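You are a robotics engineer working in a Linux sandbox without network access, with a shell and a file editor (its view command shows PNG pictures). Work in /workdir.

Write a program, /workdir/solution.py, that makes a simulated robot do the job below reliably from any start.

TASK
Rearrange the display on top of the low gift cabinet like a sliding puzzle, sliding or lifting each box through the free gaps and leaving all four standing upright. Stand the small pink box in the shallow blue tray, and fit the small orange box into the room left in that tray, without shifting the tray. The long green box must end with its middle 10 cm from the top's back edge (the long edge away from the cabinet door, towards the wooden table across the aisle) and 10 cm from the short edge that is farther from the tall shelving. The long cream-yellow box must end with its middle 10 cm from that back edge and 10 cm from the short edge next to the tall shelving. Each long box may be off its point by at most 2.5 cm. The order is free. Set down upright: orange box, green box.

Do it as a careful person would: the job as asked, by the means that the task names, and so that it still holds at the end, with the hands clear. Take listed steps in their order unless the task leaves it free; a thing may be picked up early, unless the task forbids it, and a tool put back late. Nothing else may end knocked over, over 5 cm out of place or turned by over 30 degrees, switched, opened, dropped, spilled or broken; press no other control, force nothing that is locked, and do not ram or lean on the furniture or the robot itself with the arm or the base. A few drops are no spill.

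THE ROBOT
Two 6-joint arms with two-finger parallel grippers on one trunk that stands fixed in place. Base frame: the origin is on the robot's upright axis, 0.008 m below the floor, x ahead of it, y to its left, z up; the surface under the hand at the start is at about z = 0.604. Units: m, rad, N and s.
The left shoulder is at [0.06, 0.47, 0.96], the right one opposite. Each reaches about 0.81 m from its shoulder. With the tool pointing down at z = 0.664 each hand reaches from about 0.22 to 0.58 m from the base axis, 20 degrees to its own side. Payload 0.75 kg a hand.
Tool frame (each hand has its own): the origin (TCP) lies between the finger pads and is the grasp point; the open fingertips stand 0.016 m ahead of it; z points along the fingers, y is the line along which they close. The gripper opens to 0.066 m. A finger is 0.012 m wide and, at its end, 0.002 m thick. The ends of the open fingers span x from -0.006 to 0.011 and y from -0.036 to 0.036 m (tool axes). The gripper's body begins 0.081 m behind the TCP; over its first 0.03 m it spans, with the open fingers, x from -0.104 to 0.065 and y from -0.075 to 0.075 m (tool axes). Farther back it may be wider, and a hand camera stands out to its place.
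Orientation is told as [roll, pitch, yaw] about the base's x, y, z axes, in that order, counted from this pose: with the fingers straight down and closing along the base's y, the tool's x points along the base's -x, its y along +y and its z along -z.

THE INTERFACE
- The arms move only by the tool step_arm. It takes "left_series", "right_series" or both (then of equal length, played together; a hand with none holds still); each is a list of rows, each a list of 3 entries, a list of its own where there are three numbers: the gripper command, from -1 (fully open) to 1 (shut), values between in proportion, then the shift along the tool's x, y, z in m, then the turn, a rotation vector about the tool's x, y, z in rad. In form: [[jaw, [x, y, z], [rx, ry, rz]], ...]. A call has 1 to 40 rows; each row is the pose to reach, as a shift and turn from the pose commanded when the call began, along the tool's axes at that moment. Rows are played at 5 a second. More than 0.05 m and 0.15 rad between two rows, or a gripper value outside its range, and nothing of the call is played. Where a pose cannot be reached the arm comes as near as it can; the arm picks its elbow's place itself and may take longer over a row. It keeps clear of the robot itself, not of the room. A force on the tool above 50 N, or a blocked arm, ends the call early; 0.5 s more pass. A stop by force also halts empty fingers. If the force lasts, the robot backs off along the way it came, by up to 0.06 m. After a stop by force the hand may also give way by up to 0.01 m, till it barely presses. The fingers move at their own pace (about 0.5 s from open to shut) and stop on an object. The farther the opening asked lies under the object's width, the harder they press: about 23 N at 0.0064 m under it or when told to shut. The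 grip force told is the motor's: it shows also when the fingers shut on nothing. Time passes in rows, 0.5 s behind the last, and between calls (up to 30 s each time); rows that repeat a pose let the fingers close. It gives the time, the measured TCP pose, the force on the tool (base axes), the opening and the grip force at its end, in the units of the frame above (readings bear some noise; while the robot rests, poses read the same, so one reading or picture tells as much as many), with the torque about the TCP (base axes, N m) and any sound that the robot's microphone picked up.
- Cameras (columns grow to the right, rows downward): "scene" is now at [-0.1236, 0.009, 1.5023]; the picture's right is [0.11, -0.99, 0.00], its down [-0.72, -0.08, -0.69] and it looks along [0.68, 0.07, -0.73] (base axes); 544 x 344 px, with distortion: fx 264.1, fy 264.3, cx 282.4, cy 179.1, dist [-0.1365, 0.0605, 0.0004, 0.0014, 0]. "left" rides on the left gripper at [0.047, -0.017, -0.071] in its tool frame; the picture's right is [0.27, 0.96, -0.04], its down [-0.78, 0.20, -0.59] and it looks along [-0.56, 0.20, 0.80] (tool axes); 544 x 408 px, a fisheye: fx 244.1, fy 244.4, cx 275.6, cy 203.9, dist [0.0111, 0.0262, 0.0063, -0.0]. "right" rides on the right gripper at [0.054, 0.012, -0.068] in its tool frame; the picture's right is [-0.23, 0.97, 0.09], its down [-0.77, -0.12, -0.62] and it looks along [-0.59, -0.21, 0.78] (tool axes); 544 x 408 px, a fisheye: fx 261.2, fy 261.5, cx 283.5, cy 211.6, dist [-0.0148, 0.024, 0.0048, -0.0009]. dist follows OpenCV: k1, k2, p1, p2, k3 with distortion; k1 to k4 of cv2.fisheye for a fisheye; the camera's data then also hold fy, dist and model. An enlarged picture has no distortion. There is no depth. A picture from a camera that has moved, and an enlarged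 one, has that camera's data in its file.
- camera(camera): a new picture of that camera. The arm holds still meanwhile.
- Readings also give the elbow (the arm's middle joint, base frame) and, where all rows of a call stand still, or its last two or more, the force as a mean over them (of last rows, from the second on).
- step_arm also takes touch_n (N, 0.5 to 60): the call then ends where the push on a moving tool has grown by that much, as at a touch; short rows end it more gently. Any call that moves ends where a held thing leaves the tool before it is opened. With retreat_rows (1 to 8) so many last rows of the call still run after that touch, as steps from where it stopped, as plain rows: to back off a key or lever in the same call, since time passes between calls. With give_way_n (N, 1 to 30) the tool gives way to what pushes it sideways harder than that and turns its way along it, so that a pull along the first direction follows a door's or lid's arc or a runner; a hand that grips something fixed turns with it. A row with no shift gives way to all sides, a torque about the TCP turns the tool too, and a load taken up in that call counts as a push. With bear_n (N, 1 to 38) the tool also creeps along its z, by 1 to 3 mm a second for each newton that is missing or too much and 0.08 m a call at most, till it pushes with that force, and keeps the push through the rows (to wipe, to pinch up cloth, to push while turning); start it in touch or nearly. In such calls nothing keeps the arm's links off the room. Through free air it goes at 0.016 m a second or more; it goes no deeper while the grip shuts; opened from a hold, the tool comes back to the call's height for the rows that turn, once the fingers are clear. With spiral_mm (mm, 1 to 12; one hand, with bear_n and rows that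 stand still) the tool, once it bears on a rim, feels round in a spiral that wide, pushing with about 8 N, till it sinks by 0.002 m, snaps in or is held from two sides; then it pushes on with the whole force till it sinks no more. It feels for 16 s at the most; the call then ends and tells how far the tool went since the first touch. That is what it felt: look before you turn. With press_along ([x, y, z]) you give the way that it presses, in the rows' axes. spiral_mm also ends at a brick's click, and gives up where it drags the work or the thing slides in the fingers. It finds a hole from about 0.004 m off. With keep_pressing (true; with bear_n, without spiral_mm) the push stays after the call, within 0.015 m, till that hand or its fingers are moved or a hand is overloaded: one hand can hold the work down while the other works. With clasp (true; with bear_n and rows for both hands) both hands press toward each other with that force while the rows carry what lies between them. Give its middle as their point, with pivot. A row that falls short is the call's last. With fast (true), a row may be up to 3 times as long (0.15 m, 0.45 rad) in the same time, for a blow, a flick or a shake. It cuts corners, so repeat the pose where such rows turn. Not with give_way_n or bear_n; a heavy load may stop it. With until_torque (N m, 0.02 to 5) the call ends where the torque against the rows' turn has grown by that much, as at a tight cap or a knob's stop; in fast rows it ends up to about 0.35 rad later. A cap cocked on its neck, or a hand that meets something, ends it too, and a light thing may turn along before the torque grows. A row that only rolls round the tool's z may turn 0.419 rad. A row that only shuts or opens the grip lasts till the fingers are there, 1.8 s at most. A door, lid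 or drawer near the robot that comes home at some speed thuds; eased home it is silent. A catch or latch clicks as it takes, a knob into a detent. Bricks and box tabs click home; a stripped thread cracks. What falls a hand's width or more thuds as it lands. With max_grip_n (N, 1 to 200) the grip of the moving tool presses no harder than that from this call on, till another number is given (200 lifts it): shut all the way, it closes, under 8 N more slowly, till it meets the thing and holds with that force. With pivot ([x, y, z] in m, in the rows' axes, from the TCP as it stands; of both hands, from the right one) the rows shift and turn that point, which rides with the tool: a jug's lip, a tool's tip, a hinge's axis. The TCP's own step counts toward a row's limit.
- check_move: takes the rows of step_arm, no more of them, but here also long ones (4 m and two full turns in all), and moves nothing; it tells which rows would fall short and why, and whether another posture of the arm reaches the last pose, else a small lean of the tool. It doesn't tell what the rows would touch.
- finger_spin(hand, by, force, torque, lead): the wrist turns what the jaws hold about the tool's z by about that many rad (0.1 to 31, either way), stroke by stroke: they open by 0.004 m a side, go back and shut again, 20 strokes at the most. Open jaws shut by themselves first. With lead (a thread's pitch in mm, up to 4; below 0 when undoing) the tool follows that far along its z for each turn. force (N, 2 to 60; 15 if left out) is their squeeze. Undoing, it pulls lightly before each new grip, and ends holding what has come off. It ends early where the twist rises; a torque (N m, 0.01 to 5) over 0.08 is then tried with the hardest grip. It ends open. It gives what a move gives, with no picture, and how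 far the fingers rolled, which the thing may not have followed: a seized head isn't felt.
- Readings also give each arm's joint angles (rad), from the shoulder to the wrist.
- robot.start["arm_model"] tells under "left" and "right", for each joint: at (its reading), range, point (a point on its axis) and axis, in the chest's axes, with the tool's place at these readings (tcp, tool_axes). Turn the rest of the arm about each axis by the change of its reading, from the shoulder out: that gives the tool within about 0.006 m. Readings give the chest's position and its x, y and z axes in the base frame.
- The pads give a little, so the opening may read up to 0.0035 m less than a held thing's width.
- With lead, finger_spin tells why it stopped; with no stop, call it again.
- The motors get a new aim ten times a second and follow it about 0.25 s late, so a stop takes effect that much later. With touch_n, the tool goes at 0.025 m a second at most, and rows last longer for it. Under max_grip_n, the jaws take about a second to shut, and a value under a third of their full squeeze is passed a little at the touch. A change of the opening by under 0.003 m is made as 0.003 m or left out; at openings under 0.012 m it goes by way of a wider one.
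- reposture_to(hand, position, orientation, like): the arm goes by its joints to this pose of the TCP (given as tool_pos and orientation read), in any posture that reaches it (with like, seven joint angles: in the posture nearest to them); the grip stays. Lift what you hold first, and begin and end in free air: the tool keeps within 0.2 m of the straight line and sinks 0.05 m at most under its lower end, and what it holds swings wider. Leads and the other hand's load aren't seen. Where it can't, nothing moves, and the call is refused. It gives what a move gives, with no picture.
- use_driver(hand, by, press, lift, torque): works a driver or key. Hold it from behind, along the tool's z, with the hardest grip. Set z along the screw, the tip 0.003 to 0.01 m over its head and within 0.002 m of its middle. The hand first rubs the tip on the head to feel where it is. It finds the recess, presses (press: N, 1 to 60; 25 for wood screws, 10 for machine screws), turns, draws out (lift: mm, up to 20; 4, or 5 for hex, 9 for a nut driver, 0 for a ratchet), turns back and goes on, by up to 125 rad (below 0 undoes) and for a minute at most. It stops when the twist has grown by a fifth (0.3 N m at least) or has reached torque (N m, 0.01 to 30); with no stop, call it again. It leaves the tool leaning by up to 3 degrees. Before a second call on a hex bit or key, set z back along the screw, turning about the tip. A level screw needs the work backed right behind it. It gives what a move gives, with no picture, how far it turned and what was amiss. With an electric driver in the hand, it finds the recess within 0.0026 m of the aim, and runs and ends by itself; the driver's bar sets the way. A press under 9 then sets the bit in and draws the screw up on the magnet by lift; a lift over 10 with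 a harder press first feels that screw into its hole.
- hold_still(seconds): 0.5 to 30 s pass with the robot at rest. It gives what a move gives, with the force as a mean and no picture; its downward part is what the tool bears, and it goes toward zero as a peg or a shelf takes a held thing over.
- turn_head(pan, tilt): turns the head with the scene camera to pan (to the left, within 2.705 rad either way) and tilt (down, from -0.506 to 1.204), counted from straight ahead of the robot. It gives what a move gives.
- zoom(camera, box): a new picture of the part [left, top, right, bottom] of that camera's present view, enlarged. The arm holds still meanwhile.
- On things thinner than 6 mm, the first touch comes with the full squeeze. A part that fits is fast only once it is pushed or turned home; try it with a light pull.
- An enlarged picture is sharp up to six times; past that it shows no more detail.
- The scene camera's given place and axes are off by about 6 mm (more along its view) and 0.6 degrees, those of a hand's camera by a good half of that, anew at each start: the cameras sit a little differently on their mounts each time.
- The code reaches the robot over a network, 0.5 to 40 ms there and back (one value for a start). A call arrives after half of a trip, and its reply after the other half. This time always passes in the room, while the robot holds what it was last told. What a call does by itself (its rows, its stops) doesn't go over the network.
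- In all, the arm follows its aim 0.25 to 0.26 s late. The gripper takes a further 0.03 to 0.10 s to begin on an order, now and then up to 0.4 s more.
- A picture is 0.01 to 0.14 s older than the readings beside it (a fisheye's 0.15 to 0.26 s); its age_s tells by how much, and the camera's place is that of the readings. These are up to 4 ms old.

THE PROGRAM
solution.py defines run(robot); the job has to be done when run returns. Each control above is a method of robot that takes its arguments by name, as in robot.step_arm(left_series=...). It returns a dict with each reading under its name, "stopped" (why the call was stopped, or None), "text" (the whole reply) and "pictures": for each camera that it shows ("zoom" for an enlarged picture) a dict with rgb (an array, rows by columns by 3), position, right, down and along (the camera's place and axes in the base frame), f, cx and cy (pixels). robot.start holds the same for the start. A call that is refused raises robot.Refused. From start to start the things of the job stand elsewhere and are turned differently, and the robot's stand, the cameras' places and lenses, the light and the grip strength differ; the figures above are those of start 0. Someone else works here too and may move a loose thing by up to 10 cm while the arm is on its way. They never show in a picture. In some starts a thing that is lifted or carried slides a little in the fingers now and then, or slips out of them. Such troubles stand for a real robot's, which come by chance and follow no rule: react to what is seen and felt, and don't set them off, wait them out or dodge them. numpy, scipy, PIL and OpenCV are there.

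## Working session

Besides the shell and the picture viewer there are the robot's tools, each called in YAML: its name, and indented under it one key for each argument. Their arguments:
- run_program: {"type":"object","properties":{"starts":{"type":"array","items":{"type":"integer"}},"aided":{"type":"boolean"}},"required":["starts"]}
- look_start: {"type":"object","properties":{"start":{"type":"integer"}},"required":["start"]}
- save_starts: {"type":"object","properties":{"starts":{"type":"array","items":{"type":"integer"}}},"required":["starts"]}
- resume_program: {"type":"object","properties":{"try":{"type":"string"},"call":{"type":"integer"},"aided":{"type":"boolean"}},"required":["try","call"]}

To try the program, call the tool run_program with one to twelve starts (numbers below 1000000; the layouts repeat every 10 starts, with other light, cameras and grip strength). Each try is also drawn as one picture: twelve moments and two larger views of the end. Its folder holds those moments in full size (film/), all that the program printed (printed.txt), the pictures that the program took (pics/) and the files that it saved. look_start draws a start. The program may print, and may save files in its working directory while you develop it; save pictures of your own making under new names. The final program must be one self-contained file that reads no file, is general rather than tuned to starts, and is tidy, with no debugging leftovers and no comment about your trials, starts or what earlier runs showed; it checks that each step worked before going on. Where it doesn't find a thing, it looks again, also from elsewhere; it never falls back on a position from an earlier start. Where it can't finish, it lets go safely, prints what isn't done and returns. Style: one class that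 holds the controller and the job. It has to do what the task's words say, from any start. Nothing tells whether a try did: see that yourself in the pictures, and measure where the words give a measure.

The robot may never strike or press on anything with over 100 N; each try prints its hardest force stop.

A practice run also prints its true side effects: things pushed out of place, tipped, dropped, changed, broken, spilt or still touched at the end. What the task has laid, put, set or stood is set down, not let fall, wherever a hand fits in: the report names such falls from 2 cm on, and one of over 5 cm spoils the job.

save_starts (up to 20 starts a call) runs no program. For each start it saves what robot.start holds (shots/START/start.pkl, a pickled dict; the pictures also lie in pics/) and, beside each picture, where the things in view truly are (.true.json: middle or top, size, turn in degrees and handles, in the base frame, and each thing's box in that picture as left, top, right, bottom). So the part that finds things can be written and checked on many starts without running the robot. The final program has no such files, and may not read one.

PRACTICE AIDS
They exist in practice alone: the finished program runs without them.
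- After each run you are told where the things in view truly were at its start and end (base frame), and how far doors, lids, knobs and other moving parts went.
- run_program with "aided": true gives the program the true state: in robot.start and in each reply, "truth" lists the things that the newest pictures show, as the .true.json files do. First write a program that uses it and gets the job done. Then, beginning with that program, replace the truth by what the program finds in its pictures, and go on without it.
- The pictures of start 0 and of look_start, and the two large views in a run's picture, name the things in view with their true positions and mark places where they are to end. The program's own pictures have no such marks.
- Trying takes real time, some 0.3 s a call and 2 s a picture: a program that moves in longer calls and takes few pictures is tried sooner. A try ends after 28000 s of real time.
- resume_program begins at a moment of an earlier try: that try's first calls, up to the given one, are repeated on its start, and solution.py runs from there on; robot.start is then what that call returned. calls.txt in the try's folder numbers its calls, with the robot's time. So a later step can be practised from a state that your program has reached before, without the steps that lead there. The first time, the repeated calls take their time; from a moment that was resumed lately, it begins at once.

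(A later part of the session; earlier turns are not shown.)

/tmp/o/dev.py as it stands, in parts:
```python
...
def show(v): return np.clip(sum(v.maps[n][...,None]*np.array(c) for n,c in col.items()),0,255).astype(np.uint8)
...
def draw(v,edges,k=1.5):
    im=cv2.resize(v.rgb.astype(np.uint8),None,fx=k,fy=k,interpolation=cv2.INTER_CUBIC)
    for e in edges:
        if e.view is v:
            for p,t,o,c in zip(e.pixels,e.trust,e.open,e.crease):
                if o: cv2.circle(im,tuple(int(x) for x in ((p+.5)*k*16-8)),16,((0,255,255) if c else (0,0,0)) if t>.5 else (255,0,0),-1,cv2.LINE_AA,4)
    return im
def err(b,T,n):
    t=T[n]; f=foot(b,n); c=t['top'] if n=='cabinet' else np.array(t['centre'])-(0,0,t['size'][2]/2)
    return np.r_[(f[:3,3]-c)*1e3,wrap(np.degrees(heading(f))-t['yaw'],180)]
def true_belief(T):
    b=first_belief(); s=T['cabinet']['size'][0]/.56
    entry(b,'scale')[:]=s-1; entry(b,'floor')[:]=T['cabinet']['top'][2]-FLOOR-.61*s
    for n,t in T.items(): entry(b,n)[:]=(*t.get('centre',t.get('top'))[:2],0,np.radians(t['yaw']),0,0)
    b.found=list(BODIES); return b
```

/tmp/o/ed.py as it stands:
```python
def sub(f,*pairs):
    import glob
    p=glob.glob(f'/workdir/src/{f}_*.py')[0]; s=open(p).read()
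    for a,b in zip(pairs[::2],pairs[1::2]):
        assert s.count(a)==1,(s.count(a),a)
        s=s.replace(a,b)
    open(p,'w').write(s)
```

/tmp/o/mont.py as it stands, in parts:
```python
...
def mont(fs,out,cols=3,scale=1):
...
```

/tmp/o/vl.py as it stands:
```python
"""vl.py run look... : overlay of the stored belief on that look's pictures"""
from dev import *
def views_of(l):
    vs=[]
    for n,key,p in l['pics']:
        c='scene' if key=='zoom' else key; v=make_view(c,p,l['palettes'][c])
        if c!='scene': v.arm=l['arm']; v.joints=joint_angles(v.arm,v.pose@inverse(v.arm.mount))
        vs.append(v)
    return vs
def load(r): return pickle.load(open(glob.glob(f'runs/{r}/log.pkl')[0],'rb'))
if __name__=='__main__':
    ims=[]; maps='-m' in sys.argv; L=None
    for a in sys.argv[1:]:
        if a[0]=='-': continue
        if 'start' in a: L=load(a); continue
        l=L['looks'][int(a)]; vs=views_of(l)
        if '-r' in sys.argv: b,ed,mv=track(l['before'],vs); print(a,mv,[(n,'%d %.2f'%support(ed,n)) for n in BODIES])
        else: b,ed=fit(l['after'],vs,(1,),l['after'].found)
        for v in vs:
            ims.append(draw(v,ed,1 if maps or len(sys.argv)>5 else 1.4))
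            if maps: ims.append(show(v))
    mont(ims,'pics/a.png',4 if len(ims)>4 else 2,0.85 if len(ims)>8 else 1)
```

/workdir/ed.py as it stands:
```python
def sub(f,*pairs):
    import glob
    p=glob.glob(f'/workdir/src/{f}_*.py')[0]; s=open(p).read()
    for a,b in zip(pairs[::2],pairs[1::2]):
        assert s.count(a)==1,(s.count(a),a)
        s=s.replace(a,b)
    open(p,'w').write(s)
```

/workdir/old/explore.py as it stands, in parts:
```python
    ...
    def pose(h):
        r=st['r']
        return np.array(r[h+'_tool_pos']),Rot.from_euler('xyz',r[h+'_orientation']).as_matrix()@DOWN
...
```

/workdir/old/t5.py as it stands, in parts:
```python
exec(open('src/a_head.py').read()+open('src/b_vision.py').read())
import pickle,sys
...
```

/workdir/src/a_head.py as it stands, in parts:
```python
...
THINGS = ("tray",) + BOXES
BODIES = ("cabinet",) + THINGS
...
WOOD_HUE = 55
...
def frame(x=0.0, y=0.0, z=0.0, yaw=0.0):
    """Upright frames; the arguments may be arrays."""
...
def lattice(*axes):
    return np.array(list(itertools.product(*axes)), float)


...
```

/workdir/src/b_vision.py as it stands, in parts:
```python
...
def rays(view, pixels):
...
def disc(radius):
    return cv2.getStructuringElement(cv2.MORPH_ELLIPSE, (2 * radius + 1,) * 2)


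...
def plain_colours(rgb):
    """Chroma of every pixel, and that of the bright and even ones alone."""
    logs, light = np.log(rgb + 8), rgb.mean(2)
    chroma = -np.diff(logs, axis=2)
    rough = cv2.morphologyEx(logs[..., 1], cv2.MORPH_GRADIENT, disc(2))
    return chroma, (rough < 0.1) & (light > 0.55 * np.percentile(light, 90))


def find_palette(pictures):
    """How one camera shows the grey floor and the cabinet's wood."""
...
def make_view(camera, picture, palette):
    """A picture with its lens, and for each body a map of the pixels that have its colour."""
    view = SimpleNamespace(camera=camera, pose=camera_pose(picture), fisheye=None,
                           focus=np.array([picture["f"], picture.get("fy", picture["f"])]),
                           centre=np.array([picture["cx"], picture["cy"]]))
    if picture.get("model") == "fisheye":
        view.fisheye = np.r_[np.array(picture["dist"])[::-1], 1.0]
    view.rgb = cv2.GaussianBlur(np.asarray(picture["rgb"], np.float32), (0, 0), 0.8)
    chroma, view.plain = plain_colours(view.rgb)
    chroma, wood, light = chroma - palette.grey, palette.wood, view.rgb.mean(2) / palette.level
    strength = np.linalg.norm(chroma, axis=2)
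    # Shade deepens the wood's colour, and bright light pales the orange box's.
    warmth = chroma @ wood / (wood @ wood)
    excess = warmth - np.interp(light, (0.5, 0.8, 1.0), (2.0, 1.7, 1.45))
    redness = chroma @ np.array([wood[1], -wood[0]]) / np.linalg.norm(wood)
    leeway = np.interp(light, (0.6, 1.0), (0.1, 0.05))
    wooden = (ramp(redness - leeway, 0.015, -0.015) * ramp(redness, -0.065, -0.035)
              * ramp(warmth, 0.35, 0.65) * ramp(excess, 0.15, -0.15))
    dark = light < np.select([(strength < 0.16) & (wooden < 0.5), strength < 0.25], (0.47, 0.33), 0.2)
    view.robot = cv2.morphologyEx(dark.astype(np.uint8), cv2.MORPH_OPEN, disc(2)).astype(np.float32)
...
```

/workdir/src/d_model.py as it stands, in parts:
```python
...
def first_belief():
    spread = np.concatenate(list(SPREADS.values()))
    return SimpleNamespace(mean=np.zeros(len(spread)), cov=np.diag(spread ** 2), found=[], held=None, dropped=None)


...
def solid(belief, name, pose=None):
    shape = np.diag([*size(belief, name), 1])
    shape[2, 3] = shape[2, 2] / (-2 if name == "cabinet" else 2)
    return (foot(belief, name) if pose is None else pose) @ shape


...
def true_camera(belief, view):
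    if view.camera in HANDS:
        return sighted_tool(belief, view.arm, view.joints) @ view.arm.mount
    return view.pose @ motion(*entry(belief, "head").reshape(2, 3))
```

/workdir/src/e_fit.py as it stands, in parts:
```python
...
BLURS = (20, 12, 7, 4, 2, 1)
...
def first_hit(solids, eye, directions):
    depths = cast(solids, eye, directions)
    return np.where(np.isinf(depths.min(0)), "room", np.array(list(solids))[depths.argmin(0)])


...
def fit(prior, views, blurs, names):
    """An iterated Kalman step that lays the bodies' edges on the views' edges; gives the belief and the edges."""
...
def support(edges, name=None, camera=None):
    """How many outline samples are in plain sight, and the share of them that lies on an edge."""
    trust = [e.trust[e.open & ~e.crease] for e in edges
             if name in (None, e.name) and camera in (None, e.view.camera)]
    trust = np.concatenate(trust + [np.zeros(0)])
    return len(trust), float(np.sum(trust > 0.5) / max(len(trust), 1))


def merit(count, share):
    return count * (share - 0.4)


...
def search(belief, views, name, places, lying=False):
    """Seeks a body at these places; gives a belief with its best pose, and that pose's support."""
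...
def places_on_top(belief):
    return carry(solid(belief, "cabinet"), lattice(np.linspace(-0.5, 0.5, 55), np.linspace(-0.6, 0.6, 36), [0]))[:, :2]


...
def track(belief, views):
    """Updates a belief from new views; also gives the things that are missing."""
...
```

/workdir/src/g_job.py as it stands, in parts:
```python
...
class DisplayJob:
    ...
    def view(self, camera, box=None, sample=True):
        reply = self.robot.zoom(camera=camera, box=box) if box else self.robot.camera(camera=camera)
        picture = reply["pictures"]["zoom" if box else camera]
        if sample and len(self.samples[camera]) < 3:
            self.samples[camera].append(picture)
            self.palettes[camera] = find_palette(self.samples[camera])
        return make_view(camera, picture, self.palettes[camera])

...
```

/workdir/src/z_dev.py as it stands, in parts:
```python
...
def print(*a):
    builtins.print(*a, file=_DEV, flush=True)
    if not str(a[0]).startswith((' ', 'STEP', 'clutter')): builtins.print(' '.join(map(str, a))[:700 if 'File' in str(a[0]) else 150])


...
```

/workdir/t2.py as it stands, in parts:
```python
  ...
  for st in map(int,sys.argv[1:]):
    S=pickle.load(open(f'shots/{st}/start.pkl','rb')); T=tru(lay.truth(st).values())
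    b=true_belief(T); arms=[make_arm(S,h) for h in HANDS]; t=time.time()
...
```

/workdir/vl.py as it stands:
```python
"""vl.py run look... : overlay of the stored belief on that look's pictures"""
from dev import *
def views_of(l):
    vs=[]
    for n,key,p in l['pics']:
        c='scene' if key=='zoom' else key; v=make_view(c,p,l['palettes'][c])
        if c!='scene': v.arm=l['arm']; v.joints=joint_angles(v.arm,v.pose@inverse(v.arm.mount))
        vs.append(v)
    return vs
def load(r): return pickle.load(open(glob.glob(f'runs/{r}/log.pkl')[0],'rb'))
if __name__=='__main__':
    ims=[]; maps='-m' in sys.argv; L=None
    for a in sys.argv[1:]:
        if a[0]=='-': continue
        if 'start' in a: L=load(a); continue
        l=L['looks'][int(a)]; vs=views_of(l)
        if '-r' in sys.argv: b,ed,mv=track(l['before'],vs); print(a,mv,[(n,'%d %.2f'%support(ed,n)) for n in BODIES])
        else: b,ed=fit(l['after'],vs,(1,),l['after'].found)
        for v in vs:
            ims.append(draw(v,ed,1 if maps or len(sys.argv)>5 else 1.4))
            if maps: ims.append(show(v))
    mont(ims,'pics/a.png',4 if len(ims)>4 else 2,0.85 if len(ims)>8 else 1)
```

View /workdir/pics/a.png

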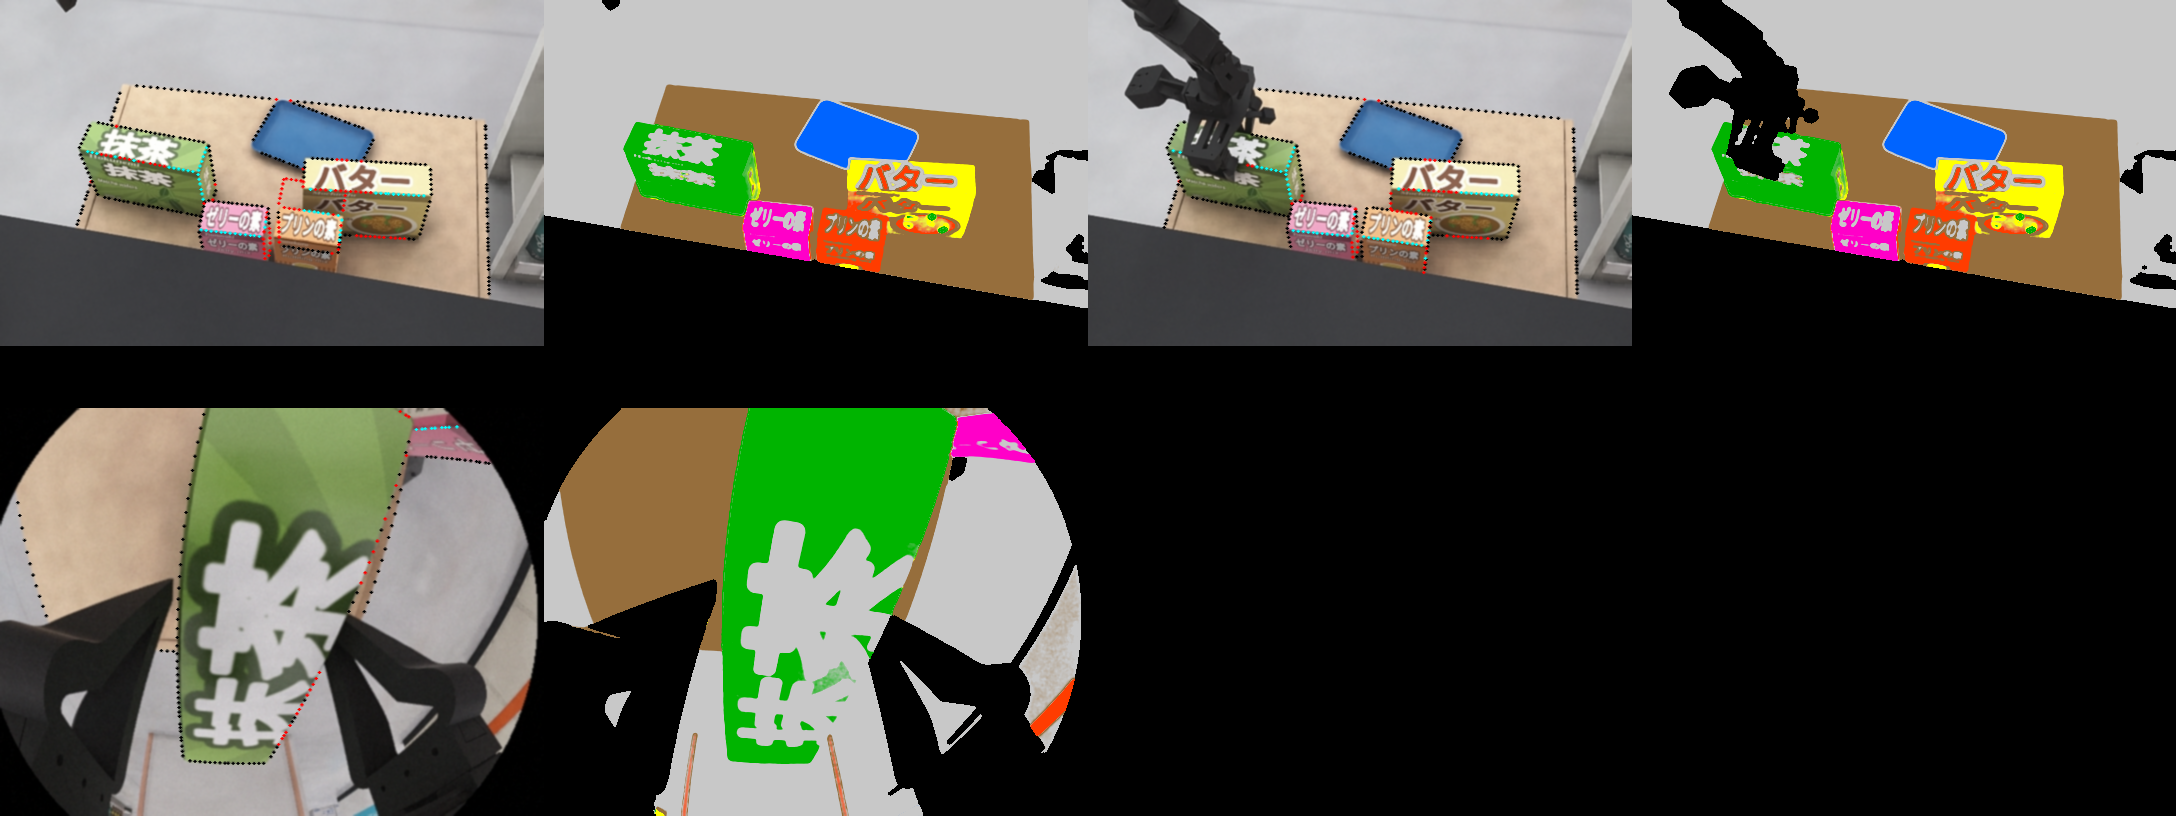

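```bash
cd /workdir && export OMP_NUM_THREADS=1 && cp -r src old/src_v3 && cat > mksurvey.py <<'E'
"""collects the survey pictures of all runs in one small file"""
from vl import *
import os
out=pickle.load(open('survey.pkl','rb')) if os.path.exists('survey.pkl') else {}
for r in sorted(os.listdir('runs')):
    st=int(r.split('start')[1])
    if st in out or int(r[:3])<12 or not os.path.exists(f'runs/{r}/log.pkl'): continue
    try: L=load(r)
    except Exception as e: print(r,e); continue
    if not L['looks'] or len(L['looks'][0]['truth'])<6: continue
    out[st]=dict(run=r,start=L['start']['pictures']['scene'],pics=[(k,p) for n,k,p in L['pics'] if k in('scene','zoom')],zoom=L['looks'][0]['pics'][0][2],truth=L['looks'][0]['truth'])
    print(st,r,[k for k,p in out[st]['pics']])
pickle.dump(out,open('survey.pkl','wb'))
E
python3 mksurvey.py | awk '{printf "%s ", $1}'; python3 - <<'E'
import pickle
S=pickle.load(open('/workdir/survey.pkl','rb')); print([k for k,p in S[36]['pics']])
E
cat > t15.py <<'E'
"""survey under colour changes: t15.py seed0 seed1"""
from vl import *
S=pickle.load(open('survey.pkl','rb'))
def alter(p,R):
    if R is None: return p
    g,gam,sat=R; x=np.asarray(p['rgb'],np.float32)/255; m=x.mean(2,keepdims=True); x=np.clip(m+sat*(x-m),0,1)
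    return {**p,'rgb':np.clip(255*(x*g)**gam,0,255).astype(np.uint8)}
def errs(b,T):
    d={n:err(b,T,n) for n in BODIES}; m=np.median([v[:3] for v in d.values()],0)
    return {n:d[n]-(*m,0) for n in BODIES}
def survey(D,R):
    wide,z1,z2=[alter(p,R) for k,p in D['pics'][:3]]; s=alter(D['start'],R)
    b=search(first_belief(),[make_view('scene',wide,find_palette([s,wide]))],'cabinet',lattice(np.arange(0.25, 0.85, 0.025), np.arange(-0.8, 0.8, 0.025)))[0]
    pal=find_palette([s,wide,z1])
    for z in (D['zoom'],)*2:
        vs=[make_view('scene',alter(z,R),pal)]
        for n in BODIES: b=search(b,vs,n,places_on_top(b))[0]
    ed=fit(b,vs,(7,4,2,1),BODIES)[1]; sup=support(ed,'cabinet')[1],support(ed)[1]
    b,ms=track(b,vs)
    return b,ms,vs,sup
def change(seed,st):
    G=np.random.default_rng([seed,st])
    return None if seed==0 else (np.exp(G.normal(size=3)*.03+G.normal()*.08),np.exp(G.normal()*.1),np.exp(G.normal()*.1))
if __name__=='__main__':
  bad=N=0
  for seed in range(int(sys.argv[1]),int(sys.argv[2])):
    for st,D in sorted(S.items()):
        b,ms,vs,sup=survey(D,change(seed,st)); E={n:e[[0,1,3]] for n,e in errs(b,D['truth']).items() if np.abs(e[:2]).max()>8 or abs(e[3])>6}
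        N+=1
        if E or ms or sup[0]<.75 or sup[1]<.65: bad+=1; print(seed,st,ms,E,'%.2f %.2f'%sup,flush=True)
  print(bad,N)
E
time (python3 t15.py 0 1 > /tmp/a.txt & python3 t15.py 1 2 > /tmp/b.txt; wait; cat /tmp/a.txt /tmp/b.txt)
```

```text
0 3 4 7 10 11 12 13 14 15 16 17 18 19 20 23 25 21 22 24 27 28 29 26 30 31 32 33 35 36 37 39 ['scene', 'scene', 'zoom', 'scene', 'zoom', 'scene', 'scene', 'scene']
0 3 [] {'cabinet': array([-8. ,  0.1, -0.2])} 0.97 0.91
0 4 [] {'cabinet': array([ 8.3, -1.6, -0.4])} 1.00 0.91
0 7 [] {'cabinet': array([-9. , -0.2, -0.2])} 0.99 0.94
0 17 [] {'cabinet': array([-9.1, -0.4, -0.2])} 0.97 0.91
0 18 [] {'cabinet': array([-8.3,  0.2,  0.6])} 0.99 0.91
0 23 [] {'cabinet': array([-8.1,  0.4, -0.2])} 1.00 0.93
0 27 [] {'cabinet': array([-8.3, -0.1, -0.2])} 0.97 0.88
0 33 [] {'cabinet': array([-8.5,  1.1,  0.8])} 0.99 0.92
0 36 ['cream'] {'cream': array([-479.2, -268.2,   30. ])} 0.83 0.81
0 37 [] {'cabinet': array([-8.9, -0.6, -0.2])} 0.96 0.90
0 39 [] {'cabinet': array([-8.6, -0.2, -0.5])} 1.00 0.89
11 32
1 3 [] {'cabinet': array([-8. ,  0.1, -0.2])} 0.96 0.91
1 4 [] {'cabinet': array([ 8.7, -1.6, -0.4])} 1.00 0.93
1 7 [] {'cabinet': array([-8.9, -0.1, -0.2])} 0.99 0.93
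1 12 ['orange'] {'cabinet': array([-8.3,  0.2, -0.3]), 'orange': array([-66.5,  38.7, -68.6])} 0.94 0.82
1 17 [] {'cabinet': array([-9.1, -0.4, -0.2])} 0.97 0.91
1 18 [] {'cabinet': array([-8.4,  0.2,  0.6])} 0.99 0.89
1 21 [] {'cabinet': array([-8.3,  0.1,  0.9])} 0.95 0.79
1 27 [] {'cabinet': array([-8.3, -0.1, -0.2])} 0.97 0.88
1 33 [] {'cabinet': array([-8.5,  1.1,  0.8])} 0.99 0.92
1 36 ['orange', 'cream'] {'orange': array([-474.7, -137. ,  -29. ]), 'cream': array([-478.7, -268.4,   30. ])} 0.75 0.81
1 37 [] {'cabinet': array([-8.9, -0.5, -0.2])} 0.96 0.88
1 39 [] {'cabinet': array([-8.6, -0.1, -0.5])} 1.00 0.89
12 32
real	1m57.134s
user	3m25.763s
sys	0m23.857s
```

```bash
cd /workdir && export OMP_NUM_THREADS=1 && sed -i "s/if np.abs(e\[:2\]).max()>8 or/if np.abs(e[:2]).max()>8+6*(n=='cabinet') or/" t15.py && python3 - <<'E'
from ed import sub
sub('e', '''    """A map that is 1 where the picture shows this body, its print included, and -1 where it shows the background."""''',
'''    """A map that is 1 where the picture shows this body, its print included, and negative on the background."""''',
'''    return own - (1 - own) * (view.maps["cabinet"]''', '''    return own - 0.4 * (1 - own) * (view.maps["cabinet"]''',
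'''def likeness(view, name):''', '''def best_fit(prior, views, names):
    """Fits from afar and from nearby, since print can lead a coarse fit astray; gives the better of the two."""
    return max((fit(prior, views, blurs, names) for blurs in (BLURS[3:], BLURS)),
               key=lambda result: merit(*support(result[1])))


def likeness(view, name):''',
'''        belief, edges = fit(prior, views[:count + 1], BLURS, BODIES)''','''        belief, edges = best_fit(prior, views[:count + 1], BODIES)''',
'''        belief = fit(prior, views, BLURS, BODIES)[0]''','''        belief = best_fit(prior, views, BODIES)[0]''')
E
time (python3 t15.py 0 2 > /tmp/a.txt & python3 t15.py 2 4 > /tmp/b.txt; wait; cat /tmp/a.txt /tmp/b.txt)
```

```text
1 12 ['orange'] {'orange': array([ 91.9, -56.6,  -7. ])} 0.94 0.81
1 29 [] {'orange': array([ -0. ,  10.4, -11.3])} 1.00 0.85
1 36 ['cream'] {'cream': array([-479.2, -267.9,   30. ])} 0.82 0.79
3 64
2 12 [] {'orange': array([-38.7,   1.6,  -7.5])} 0.95 0.85
2 29 [] {'orange': array([ -0.2,  10.1, -10.7])} 1.00 0.83
3 12 ['tray', 'pink', 'orange', 'green', 'cream'] {'cabinet': array([111.3, 268.5, -70. ]), 'tray': array([-162. ,  -13.5,  -76. ]), 'pink': array([ 43. , -80.5,  86. ]), 'orange': array([36. , 13.5, 89. ]), 'green': array([ -36. , -220.5,  -88. ]), 'cream': array([-44. ,  75.5,  83. ])} 0.00 0.00
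3 64
real	3m53.820s
user	6m53.449s
sys	0m45.202s
```

```bash
cd /workdir && export OMP_NUM_THREADS=1 && cat > v15.py <<'E'
from t15 import *
ims=[]
for a in sys.argv[1:]:
    seed,st=map(int,a.split(':')); R=change(seed,st); print(a,R and np.round(np.r_[R],2).tolist())
    b,ms,vs,sup=survey(S[st],R); ed=fit(b,vs,(1,),BODIES)[1]
    ims+=[draw(vs[0],ed,1),show(vs[0])]
mont(ims,'pics/a.png',4,0.9)
E
python3 v15.py 1:12 1:29 1:36 2:12 3:12
```

```text
1:12 [0.9, 0.84, 0.93, 0.88, 0.93]
1:29 [1.06, 1.07, 1.13, 1.01, 1.22]
1:36 [0.96, 1.01, 1.05, 0.92, 0.82]
2:12 [1.1, 1.13, 1.18, 0.95, 1.23]
3:12 [1.16, 1.16, 1.09, 0.84, 0.88]
```

View /workdir/pics/a.png

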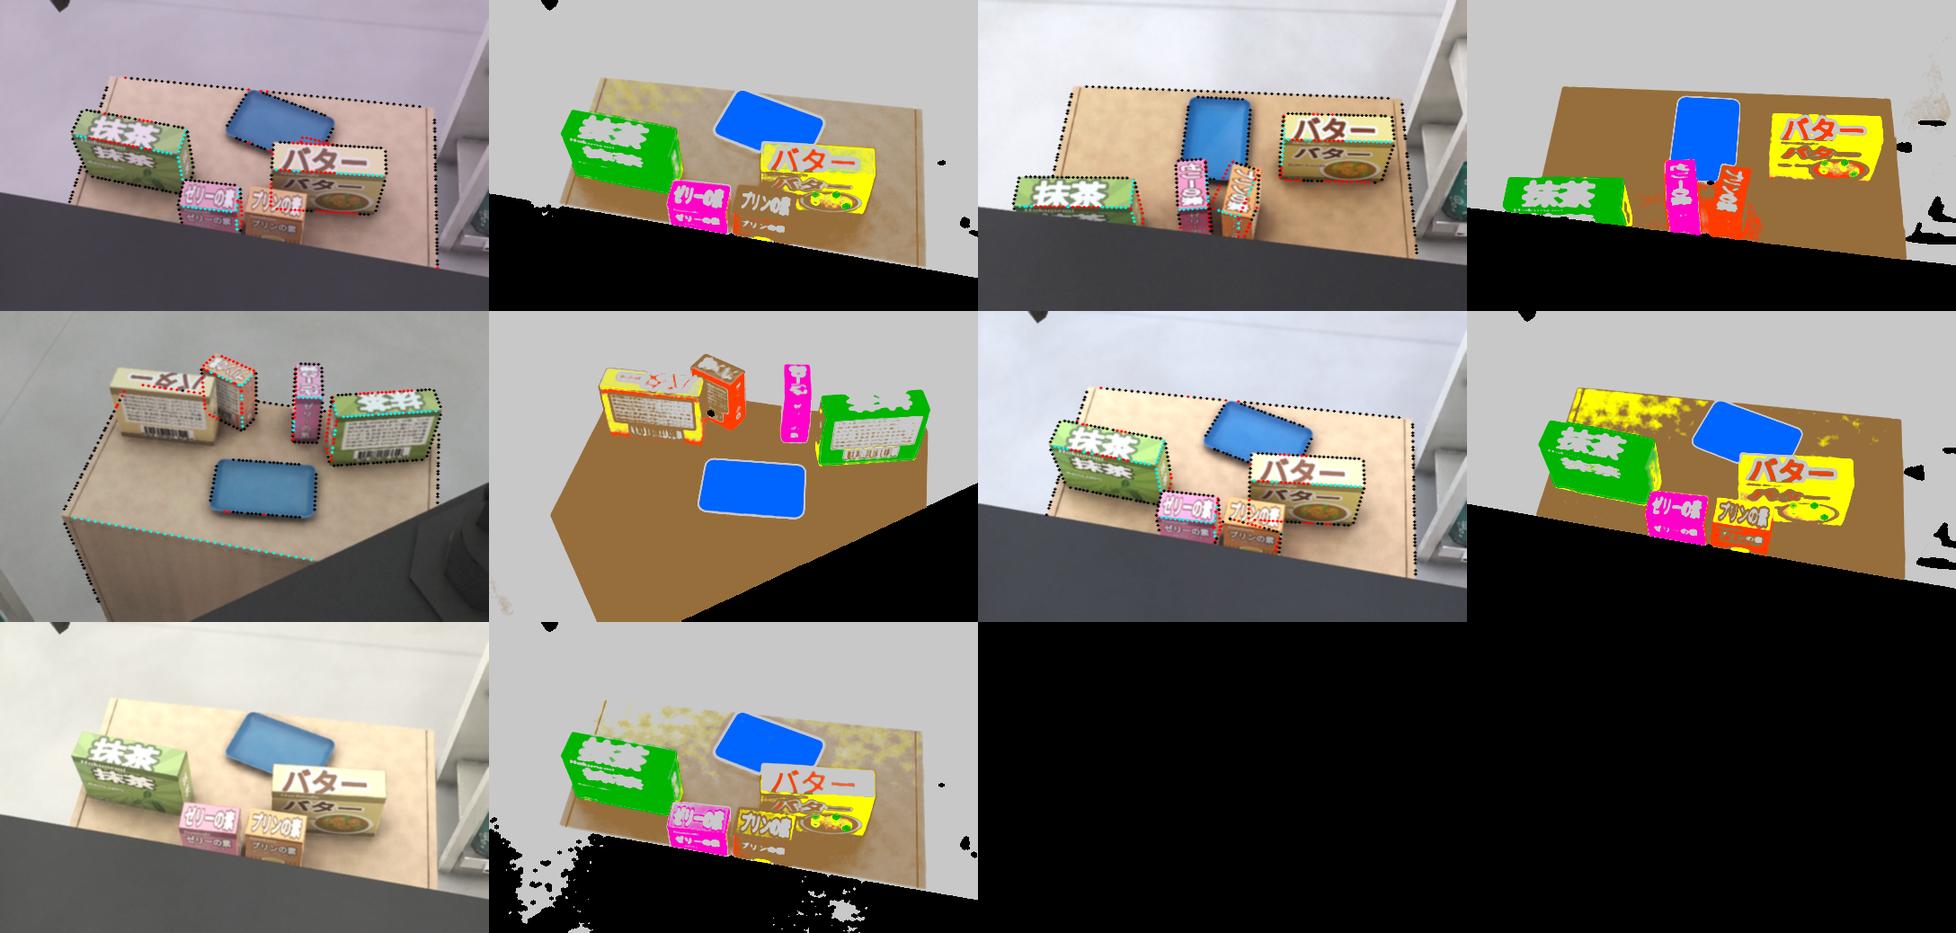

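```bash
cd /workdir && export OMP_NUM_THREADS=1 && cat > t16.py <<'E'
from t15 import *
np.set_printoptions(precision=2)
rows=[]
for st in range(60):
    s=pickle.load(open(f'shots/{st}/start.pkl','rb'))['pictures']['scene']
    pics=[s]+([p for k,p in S[st]['pics'][:2]] if st in S else [])
    pal=find_palette(pics); top=''
    if st in S:
        b=true_belief(S[st]['truth']); v=make_view('scene',S[st]['zoom'],pal); cells=np.argwhere(v.robot[::3,::3]==0)*3
        so={n:solid(b,n) for n in BODIES}; so['cabinet']=so['cabinet']@frame(z=.49)@np.diag([.9,.9,.02,1])
        hit=first_hit(so,v.pose[:3,3],rays(v,cells[:,::-1])@v.pose[:3,:3].T); ch=plain_colours(v.rgb)[0]-pal.grey
        c=tuple(cells[hit=='cabinet'].T); top='top %s %d'%(np.median(ch[c],0),np.median(v.rgb.mean(2)[c]))
    rows.append((np.linalg.norm(pal.wood),'%d grey %s wood %s level %d %s'%(st,pal.grey,pal.wood,pal.level,top)))
rows.sort()
for r in rows[:12]+rows[-6:]: print('%.3f'%r[0],r[1])
for a in (1,3): print(find_palette([alter(p,change(a,12)) for p in [S[12]['start']]+[p for k,p in S[12]['pics'][:2]]]))
E
python3 t16.py
```

```text
0.163 0 grey [-0.11 -0.09] wood [0.12 0.11] level 223 top [0.13 0.12] 207
0.169 45 grey [-0.02 -0.01] wood [0.08 0.15] level 201 
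0.189 53 grey [0.03 0.06] wood [0.13 0.13] level 183 
0.191 36 grey [0.05 0.06] wood [0.11 0.15] level 171 top [0.15 0.16] 152
0.193 3 grey [ 0.01 -0.05] wood [0.1  0.16] level 199 top [0.14 0.18] 170
0.193 12 grey [ 0.01 -0.01] wood [0.1  0.16] level 208 top [0.12 0.16] 186
0.194 41 grey [0.01 0.08] wood [0.13 0.15] level 130 
0.195 2 grey [-0.03 -0.02] wood [0.12 0.15] level 194 
0.203 50 grey [-0.09  0.02] wood [0.11 0.17] level 195 
0.204 5 grey [ 0.01 -0.06] wood [0.14 0.15] level 147 
0.205 13 grey [-0.03  0.03] wood [0.13 0.15] level 182 top [0.17 0.17] 145
0.209 29 grey [0.01 0.03] wood [0.11 0.18] level 187 top [0.15 0.18] 151
0.282 51 grey [-0.07  0.  ] wood [0.16 0.23] level 184 
0.286 4 grey [ 0.03 -0.09] wood [0.16 0.23] level 162 top [0.17 0.25] 145
0.288 20 grey [ 0.13 -0.04] wood [0.16 0.24] level 157 top [0.16 0.25] 143
0.289 8 grey [-0.03 -0.02] wood [0.18 0.23] level 141 
0.297 38 grey [-0.05  0.02] wood [0.21 0.21] level 158 
0.343 27 grey [-0.11  0.06] wood [0.2  0.28] level 119 top [0.21 0.27] 111
namespace(grey=array([ 0.06, -0.09], dtype=float32), wood=array([0.19, 0.27], dtype=float32), level=np.float32(150.42842))
namespace(grey=array([0.01, 0.04], dtype=float32), wood=array([0.17, 0.24], dtype=float32), level=np.float32(190.01651))
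```

```bash
cd /workdir && export OMP_NUM_THREADS=1 && cat > mkpix.py <<'E'
"""a few labelled pictures per run for colour tests"""
from vl import *
import os
S=pickle.load(open('survey.pkl','rb')); out=pickle.load(open('pix.pkl','rb')) if os.path.exists('pix.pkl') else {}
for st,D in S.items():
    if st in out: continue
    L=load(D['run']); out[st]=[]
    for k in range(1,len(L['looks']),4):
        l=L['looks'][k]; b=l['after']; T=l['truth']
        d={n:solid(b,n)[:3,3]-T[n]['centre'] for n in THINGS}; m=np.median(list(d.values()),0)
        if max(np.abs(d[n]-m).max() for n in THINGS)>.005: continue
        for v,(_,_,p) in zip(views_of(l),l['pics']):
            cam=true_camera(b,v); H,W=v.robot.shape; g=np.stack(np.meshgrid(np.arange(0,W,4),np.arange(0,H,4)),-1)
            hit=first_hit({n:solid(b,n) for n in BODIES},cam[:3,3],rays(v,g.reshape(-1,2))@cam[:3,:3].T).reshape(g.shape[:2])
            lab=np.full(hit.shape,-1,np.int8)
            for i,n in enumerate(BODIES+('room',)): lab[(hit==n)&(cv2.dilate(v.robot,disc(3))[::4,::4]==0)]=i
            out[st].append((k,v.camera,p,l['palettes'][v.camera],lab))
pickle.dump(out,open('pix.pkl','wb'))
E
python3 mkpix.py; cat > t17.py <<'E'
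from dev import *
np.set_printoptions(precision=2)
P=pickle.load(open('pix.pkl','rb')); src=open('src/b_vision.py').read()
def test(tag,*pairs):
    s=src
    for a,b in zip(pairs[::2],pairs[1::2]): assert a in s,a; s=s.replace(a,b)
    G=dict(globals()); exec(s,G); R={}
    for st,items in P.items():
        for k,c,p,pal,lab in items:
            v=G['make_view'](c,p,pal); M=np.array([v.maps[n][::4,::4] for n in BODIES+('room',)])
            C=R.setdefault((st,c),np.zeros((7,8)))
            for i in range(7):
                n=(lab==i).sum()
                if n>20: C[i]+=np.r_[M[:,lab==i].sum(1),n]/n**.5
    A=np.array([np.where(C[:,7:]>0,C[:,:7]/np.maximum(C[:,7:],1e-9),np.nan) for C in R.values()]); own=A[:,range(6),range(6)]
    print(tag,'own mean',np.nanmean(own,0),'p5',np.nanpercentile(own,5,0),'min',np.nanmin(own,0),'| cab->ora,cre',np.nanmean(A[:,0,[3,5]],0)*100,np.nanmax(A[:,0,[3,5]],0)*100,'ora->cre %.2f cre->ora %.2f'%(np.nanmax(A[:,3,5]),np.nanmax(A[:,5,3])),flush=True)
    return R,A
if __name__=='__main__':
    a="    strength = np.linalg.norm(chroma, axis=2)\n"
    for p in sys.argv[1:]: test(p,a,"    k = (0.24 / np.linalg.norm(wood)) ** %s; chroma, wood = k * chroma, k * wood\n"%p+a)
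E
time (python3 t17.py 0 0.5 & python3 t17.py 1; wait)
```

```text
0 own mean [0.98 0.83 0.73 0.61 0.64 0.53] p5 [0.96 0.59 0.57 0.42 0.48 0.36] min [0.79 0.42 0.5  0.32 0.44 0.26] | cab->ora,cre [0.33 0.65] [ 1.22 17.18] ora->cre 0.05 cre->ora 0.24
1 own mean [0.98 0.83 0.73 0.61 0.64 0.53] p5 [0.96 0.59 0.56 0.41 0.47 0.38] min [0.83 0.39 0.49 0.33 0.43 0.28] | cab->ora,cre [0.38 0.61] [ 2.97 13.06] ora->cre 0.08 cre->ora 0.25
0.5 own mean [0.98 0.83 0.73 0.61 0.64 0.53] p5 [0.96 0.59 0.57 0.42 0.48 0.37] min [0.81 0.4  0.5  0.33 0.43 0.27] | cab->ora,cre [0.34 0.63] [ 1.63 15.31] ora->cre 0.06 cre->ora 0.24
real	0m21.743s
user	0m31.493s
sys	0m1.406s
```

```bash
cd /workdir && export OMP_NUM_THREADS=1 && cat > v17.py <<'E'
from t17 import *
R,A=test('now'); K=list(R); ims=[]
for i,j,sign,cnt in ((1,1,1,2),(0,5,-1,2),(3,3,1,2),(5,5,1,2)):
    for o in np.argsort(np.nan_to_num(sign*A[:,i,j],nan=9))[:cnt]:
        st,c=K[o]; it=[x for x in P[st] if x[1]==c]; k,_,p,pal,lab=max(it,key=lambda x:(x[4]==i).sum())
        print(BODIES[i],j,st,c,k,len(it),'%.2f'%A[o,i,j],pal.grey,pal.wood,pal.level); v=make_view(c,p,pal); ims+=[v.rgb.astype(np.uint8),show(v)]
mont(ims,'pics/a.png',4,0.75)
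E
python3 v17.py
```

```text
now own mean [0.98 0.83 0.73 0.61 0.64 0.53] p5 [0.96 0.59 0.57 0.42 0.48 0.36] min [0.79 0.42 0.5  0.32 0.44 0.26] | cab->ora,cre [0.33 0.65] [ 1.22 17.18] ora->cre 0.05 cre->ora 0.24
tray 1 28 left 25 3 0.42 [-0.09  0.02] [0.16 0.2 ] 133.12128
tray 1 35 right 29 2 0.49 [ 0.02 -0.08] [0.15 0.2 ] 151.59575
cabinet 5 13 left 1 2 0.17 [-0.01  0.07] [0.14 0.24] 211.30109
cabinet 5 22 right 17 2 0.02 [-0.03  0.02] [0.16 0.17] 170.28699
orange 3 21 right 25 2 0.32 [-0.05  0.  ] [0.15 0.18] 185.15744
orange 3 0 right 25 1 0.34 [-0.06 -0.04] [0.13 0.12] 195.31189
cream 5 12 left 5 3 0.26 [ 0.02 -0.01] [0.11 0.16] 201.91132
cream 5 29 right 13 2 0.28 [ 0.07 -0.02] [0.16 0.28] 156.04034
```

View /workdir/pics/a.png

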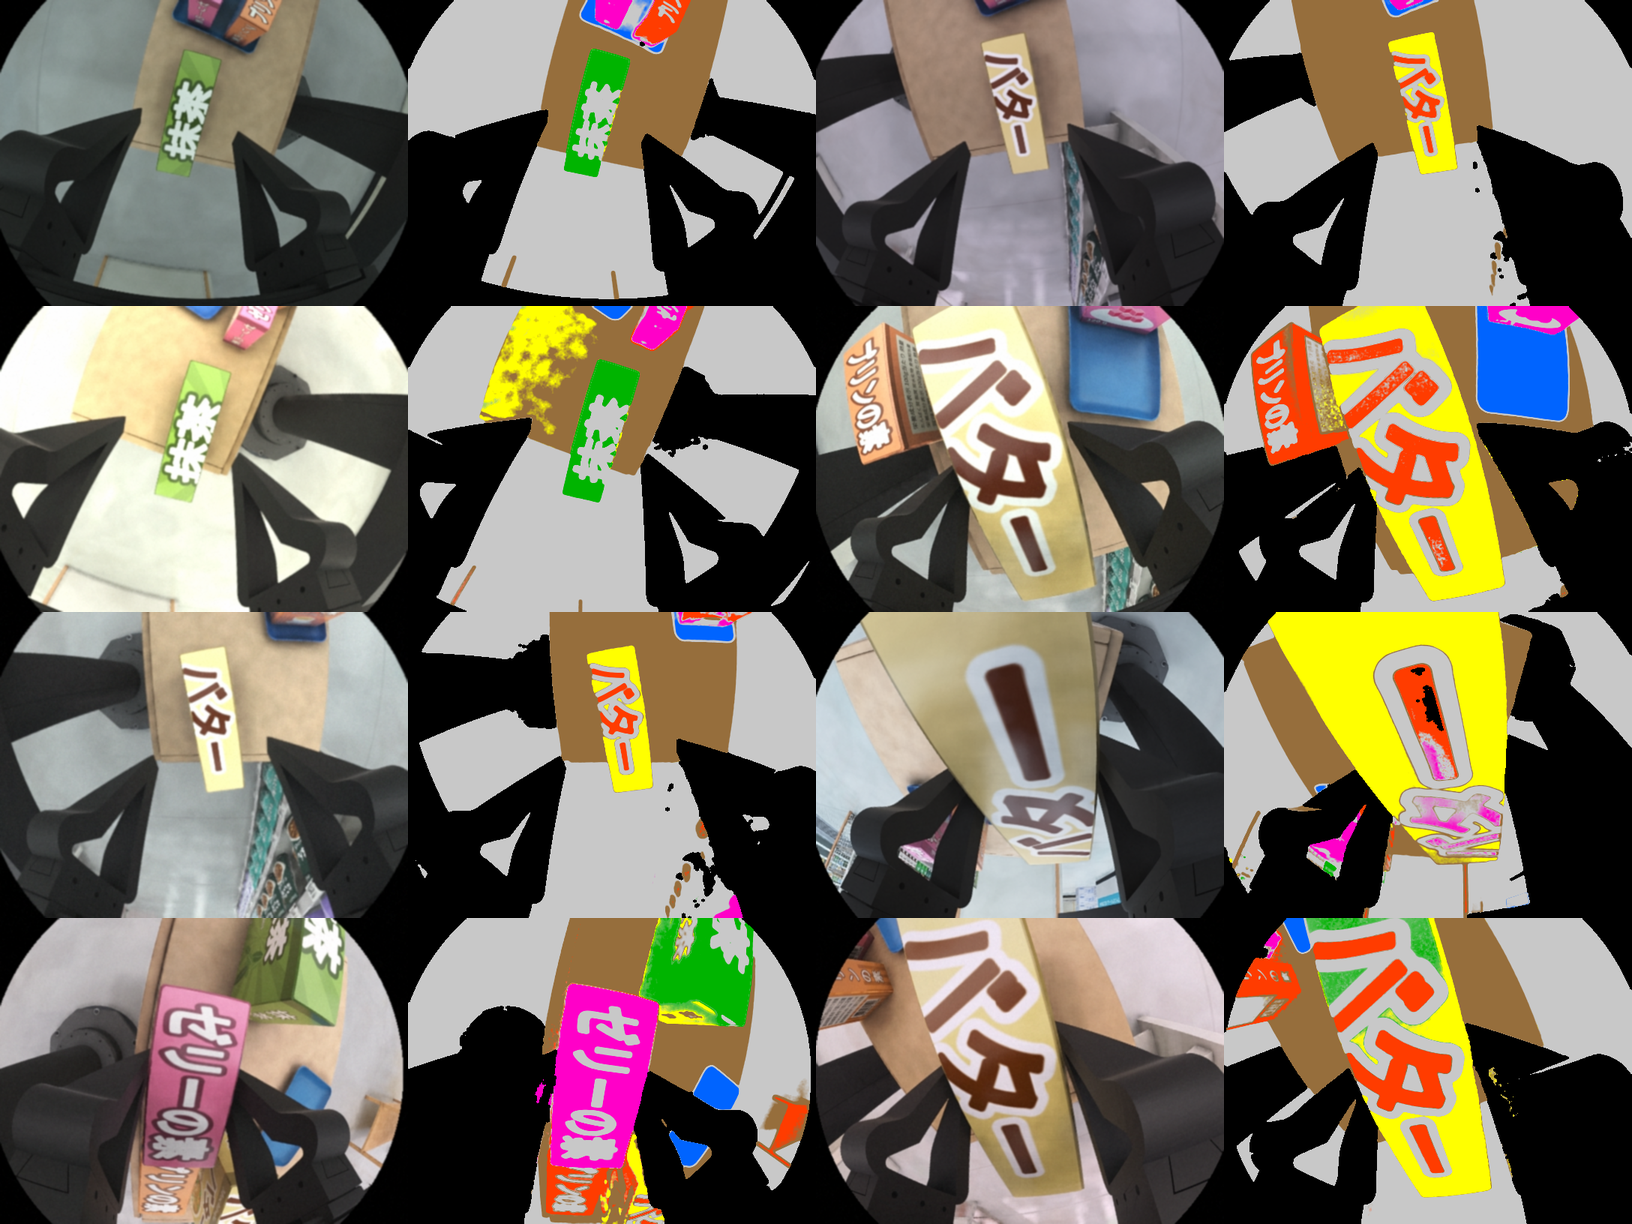

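```bash
cd /workdir && export OMP_NUM_THREADS=1 && python3 - <<'E'
from ed import sub
sub('e', "own - 0.4 * (1 - own)", "own - 0.2 * (1 - own)")
sub('b', '''    chroma, view.plain = plain_colours(view.rgb)
    chroma, wood, light = chroma - palette.grey, palette.wood, view.rgb.mean(2) / palette.level
    strength = np.linalg.norm(chroma, axis=2)
''', '''    vividness = np.sqrt(np.linalg.norm(palette.wood) / np.linalg.norm(WOOD))
    chroma, wood = (plain_colours(view.rgb)[0] - palette.grey) / vividness, palette.wood / vividness
    strength, light = np.linalg.norm(chroma, axis=2), view.rgb.mean(2) / palette.level
''', "grey - (0.16, 0.18), 0.11)", "grey - WOOD, 0.11)", "grey + (0.16, 0.18), 0.11)", "grey + WOOD, 0.125)")
sub('a', "WOOD_HUE = 55", "WOOD, WOOD_HUE = (0.145, 0.18), 55")
E
python3 t16.py | cut -c1-70; time (python3 t15.py 0 3 > /tmp/a.txt & python3 t15.py 3 6 > /tmp/b.txt; wait; cat /tmp/a.txt /tmp/b.txt)
```

```text
0.171 0 grey [-0.11 -0.09] wood [0.12 0.12] level 222 top [0.13 0.12] 
0.172 45 grey [-0.02 -0.01] wood [0.08 0.15] level 201 
0.189 53 grey [0.03 0.06] wood [0.13 0.13] level 183 
0.192 12 grey [ 0.01 -0.01] wood [0.11 0.16] level 208 top [0.12 0.16]
0.195 41 grey [0.01 0.08] wood [0.12 0.15] level 130 
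0.197 36 grey [0.05 0.06] wood [0.12 0.16] level 171 top [0.15 0.16] 1
0.199 3 grey [ 0.01 -0.05] wood [0.11 0.17] level 198 top [0.14 0.18] 
0.201 58 grey [-0.02  0.  ] wood [0.15 0.13] level 143 
0.201 13 grey [-0.03  0.03] wood [0.13 0.15] level 182 top [0.17 0.17]
0.202 2 grey [-0.03 -0.02] wood [0.12 0.16] level 193 
0.204 50 grey [-0.09  0.02] wood [0.12 0.17] level 195 
0.206 5 grey [ 0.01 -0.06] wood [0.14 0.15] level 147 
0.280 14 grey [-0.05  0.07] wood [0.17 0.23] level 136 top [0.17 0.23]
0.285 8 grey [-0.03 -0.02] wood [0.17 0.23] level 141 
0.287 4 grey [ 0.03 -0.09] wood [0.17 0.23] level 162 top [0.17 0.25] 
0.289 20 grey [ 0.13 -0.04] wood [0.16 0.24] level 157 top [0.16 0.25]
0.301 38 grey [-0.05  0.02] wood [0.21 0.22] level 158 
0.345 27 grey [-0.11  0.06] wood [0.21 0.28] level 118 top [0.21 0.27]
namespace(grey=array([ 0.06, -0.09], dtype=float32), wood=array([0.18,
namespace(grey=array([0.01, 0.04], dtype=float32), wood=array([0.17, 0
1 4 [] {'cabinet': array([ 61.8,  17.8, -24.5]), 'orange': array([-226. , -297.8,  -85.6])} 0.02 0.40
1 12 ['orange'] {'orange': array([ 99.3, -45.3,   5. ])} 0.95 0.74
1 36 [] {'cream': array([-14.4,  11.5, -20.8])} 0.95 0.72
2 12 [] {'orange': array([-37.6,   1.8,  -8.3])} 0.96 0.83
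2 20 ['tray', 'pink', 'green'] {'cabinet': array([133.8,  13. ,  71. ]), 'tray': array([-230.1,  -62.5,   -1. ]), 'pink': array([-98.1, -97.5, -87. ]), 'orange': array([ 64. , 354.7,  86. ]), 'green': array([ 99.5, -13. ,  21.9]), 'cream': array([-64. , 517.3,   0.6])} 0.77 0.28
5 96
3 12 ['tray', 'pink', 'orange', 'green', 'cream'] {'cabinet': array([111.3, 268.5, -70. ]), 'tray': array([-162. ,  -13.5,  -76. ]), 'pink': array([ 43. , -80.5,  86. ]), 'orange': array([36. , 13.5, 89. ]), 'green': array([ -36. , -220.5,  -88. ]), 'cream': array([-44. ,  75.5,  83. ])} 0.00 0.00
4 11 ['pink', 'orange', 'green'] {'cabinet': array([  59. , -126.7,   -3. ]), 'tray': array([-179.6,  110.3,    0.1]), 'pink': array([ 153.4, -247. ,  -34.7]), 'orange': array([-59. ,  37.6, -62.3]), 'green': array([312.9, -37.6, -77. ]), 'cream': array([-87.7, 117.5,   0.8])} 0.00 0.32
4 19 [] {'orange': array([-73.4,  -2.1,  10.3])} 1.00 0.92
5 19 [] {'orange': array([-72.9,  -0.9,   8.5])} 1.00 0.85
4 96
real	5m54.707s
user	10m13.354s
sys	1m13.367s
```

```bash
cd /workdir && export OMP_NUM_THREADS=1 && cat > v18.py <<'E'
from t15 import *
np.set_printoptions(precision=2)
ims=[]
for a in sys.argv[1:]:
    seed,st=map(int,a.split(':')); R=change(seed,st); D=S[st]
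    pics=[alter(p,R) for p in [D['start']]+[p for k,p in D['pics'][:2]]]
    print(a,R and np.round(np.r_[R],2).tolist(),find_palette(pics[:2]),find_palette(pics),sep='\n  ')
    C=[]
    for p in pics:
        rgb=cv2.GaussianBlur(np.asarray(p["rgb"], np.float32), (0, 0), 1.0); ch,pl=plain_colours(rgb); C.append(ch[pl]); ims.append((rgb*(.4+.6*pl[...,None])).astype(np.uint8))
    H=np.histogram2d(*np.vstack(C).T[::-1],[np.linspace(-.3,.5,344)]*2)[0][::-1]; H=ndimage.gaussian_filter(H,2)
    ims.append(cv2.applyColorMap((255*np.log1p(H)/np.log1p(H.max())).astype(np.uint8),cv2.COLORMAP_JET)[...,::-1])
mont(ims,'pics/a.png',4,0.7)
E
python3 v18.py 1:4 2:20 4:11 1:12
```

```text
1:4
  [0.95, 0.92, 0.94, 1.11, 1.24]
  namespace(grey=array([ 0.09, -0.14], dtype=float32), wood=array([0.05, 0.12], dtype=float32), level=np.float32(142.36928))
  namespace(grey=array([ 0.09, -0.14], dtype=float32), wood=array([0.05, 0.12], dtype=float32), level=np.float32(144.05424))
2:20
  [0.95, 0.98, 0.91, 1.25, 1.17]
  namespace(grey=array([0.14, 0.03], dtype=float32), wood=array([0.02, 0.14], dtype=float32), level=np.float32(89.970184))
  namespace(grey=array([0.14, 0.03], dtype=float32), wood=array([0.02, 0.14], dtype=float32), level=np.float32(90.25456))
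4:11
  [1.06, 0.97, 0.99, 1.34, 1.19]
  namespace(grey=array([-0.01, -0.21], dtype=float32), wood=array([0.22, 0.11], dtype=float32), level=np.float32(139.29988))
  namespace(grey=array([-0.01, -0.21], dtype=float32), wood=array([0.22, 0.11], dtype=float32), level=np.float32(134.23888))
1:12
  [0.9, 0.84, 0.93, 0.88, 0.93]
  namespace(grey=array([ 0.06, -0.09], dtype=float32), wood=array([0.18, 0.27], dtype=float32), level=np.float32(149.6945))
  namespace(grey=array([ 0.06, -0.09], dtype=float32), wood=array([0.18, 0.27], dtype=float32), level=np.float32(150.47475))
```

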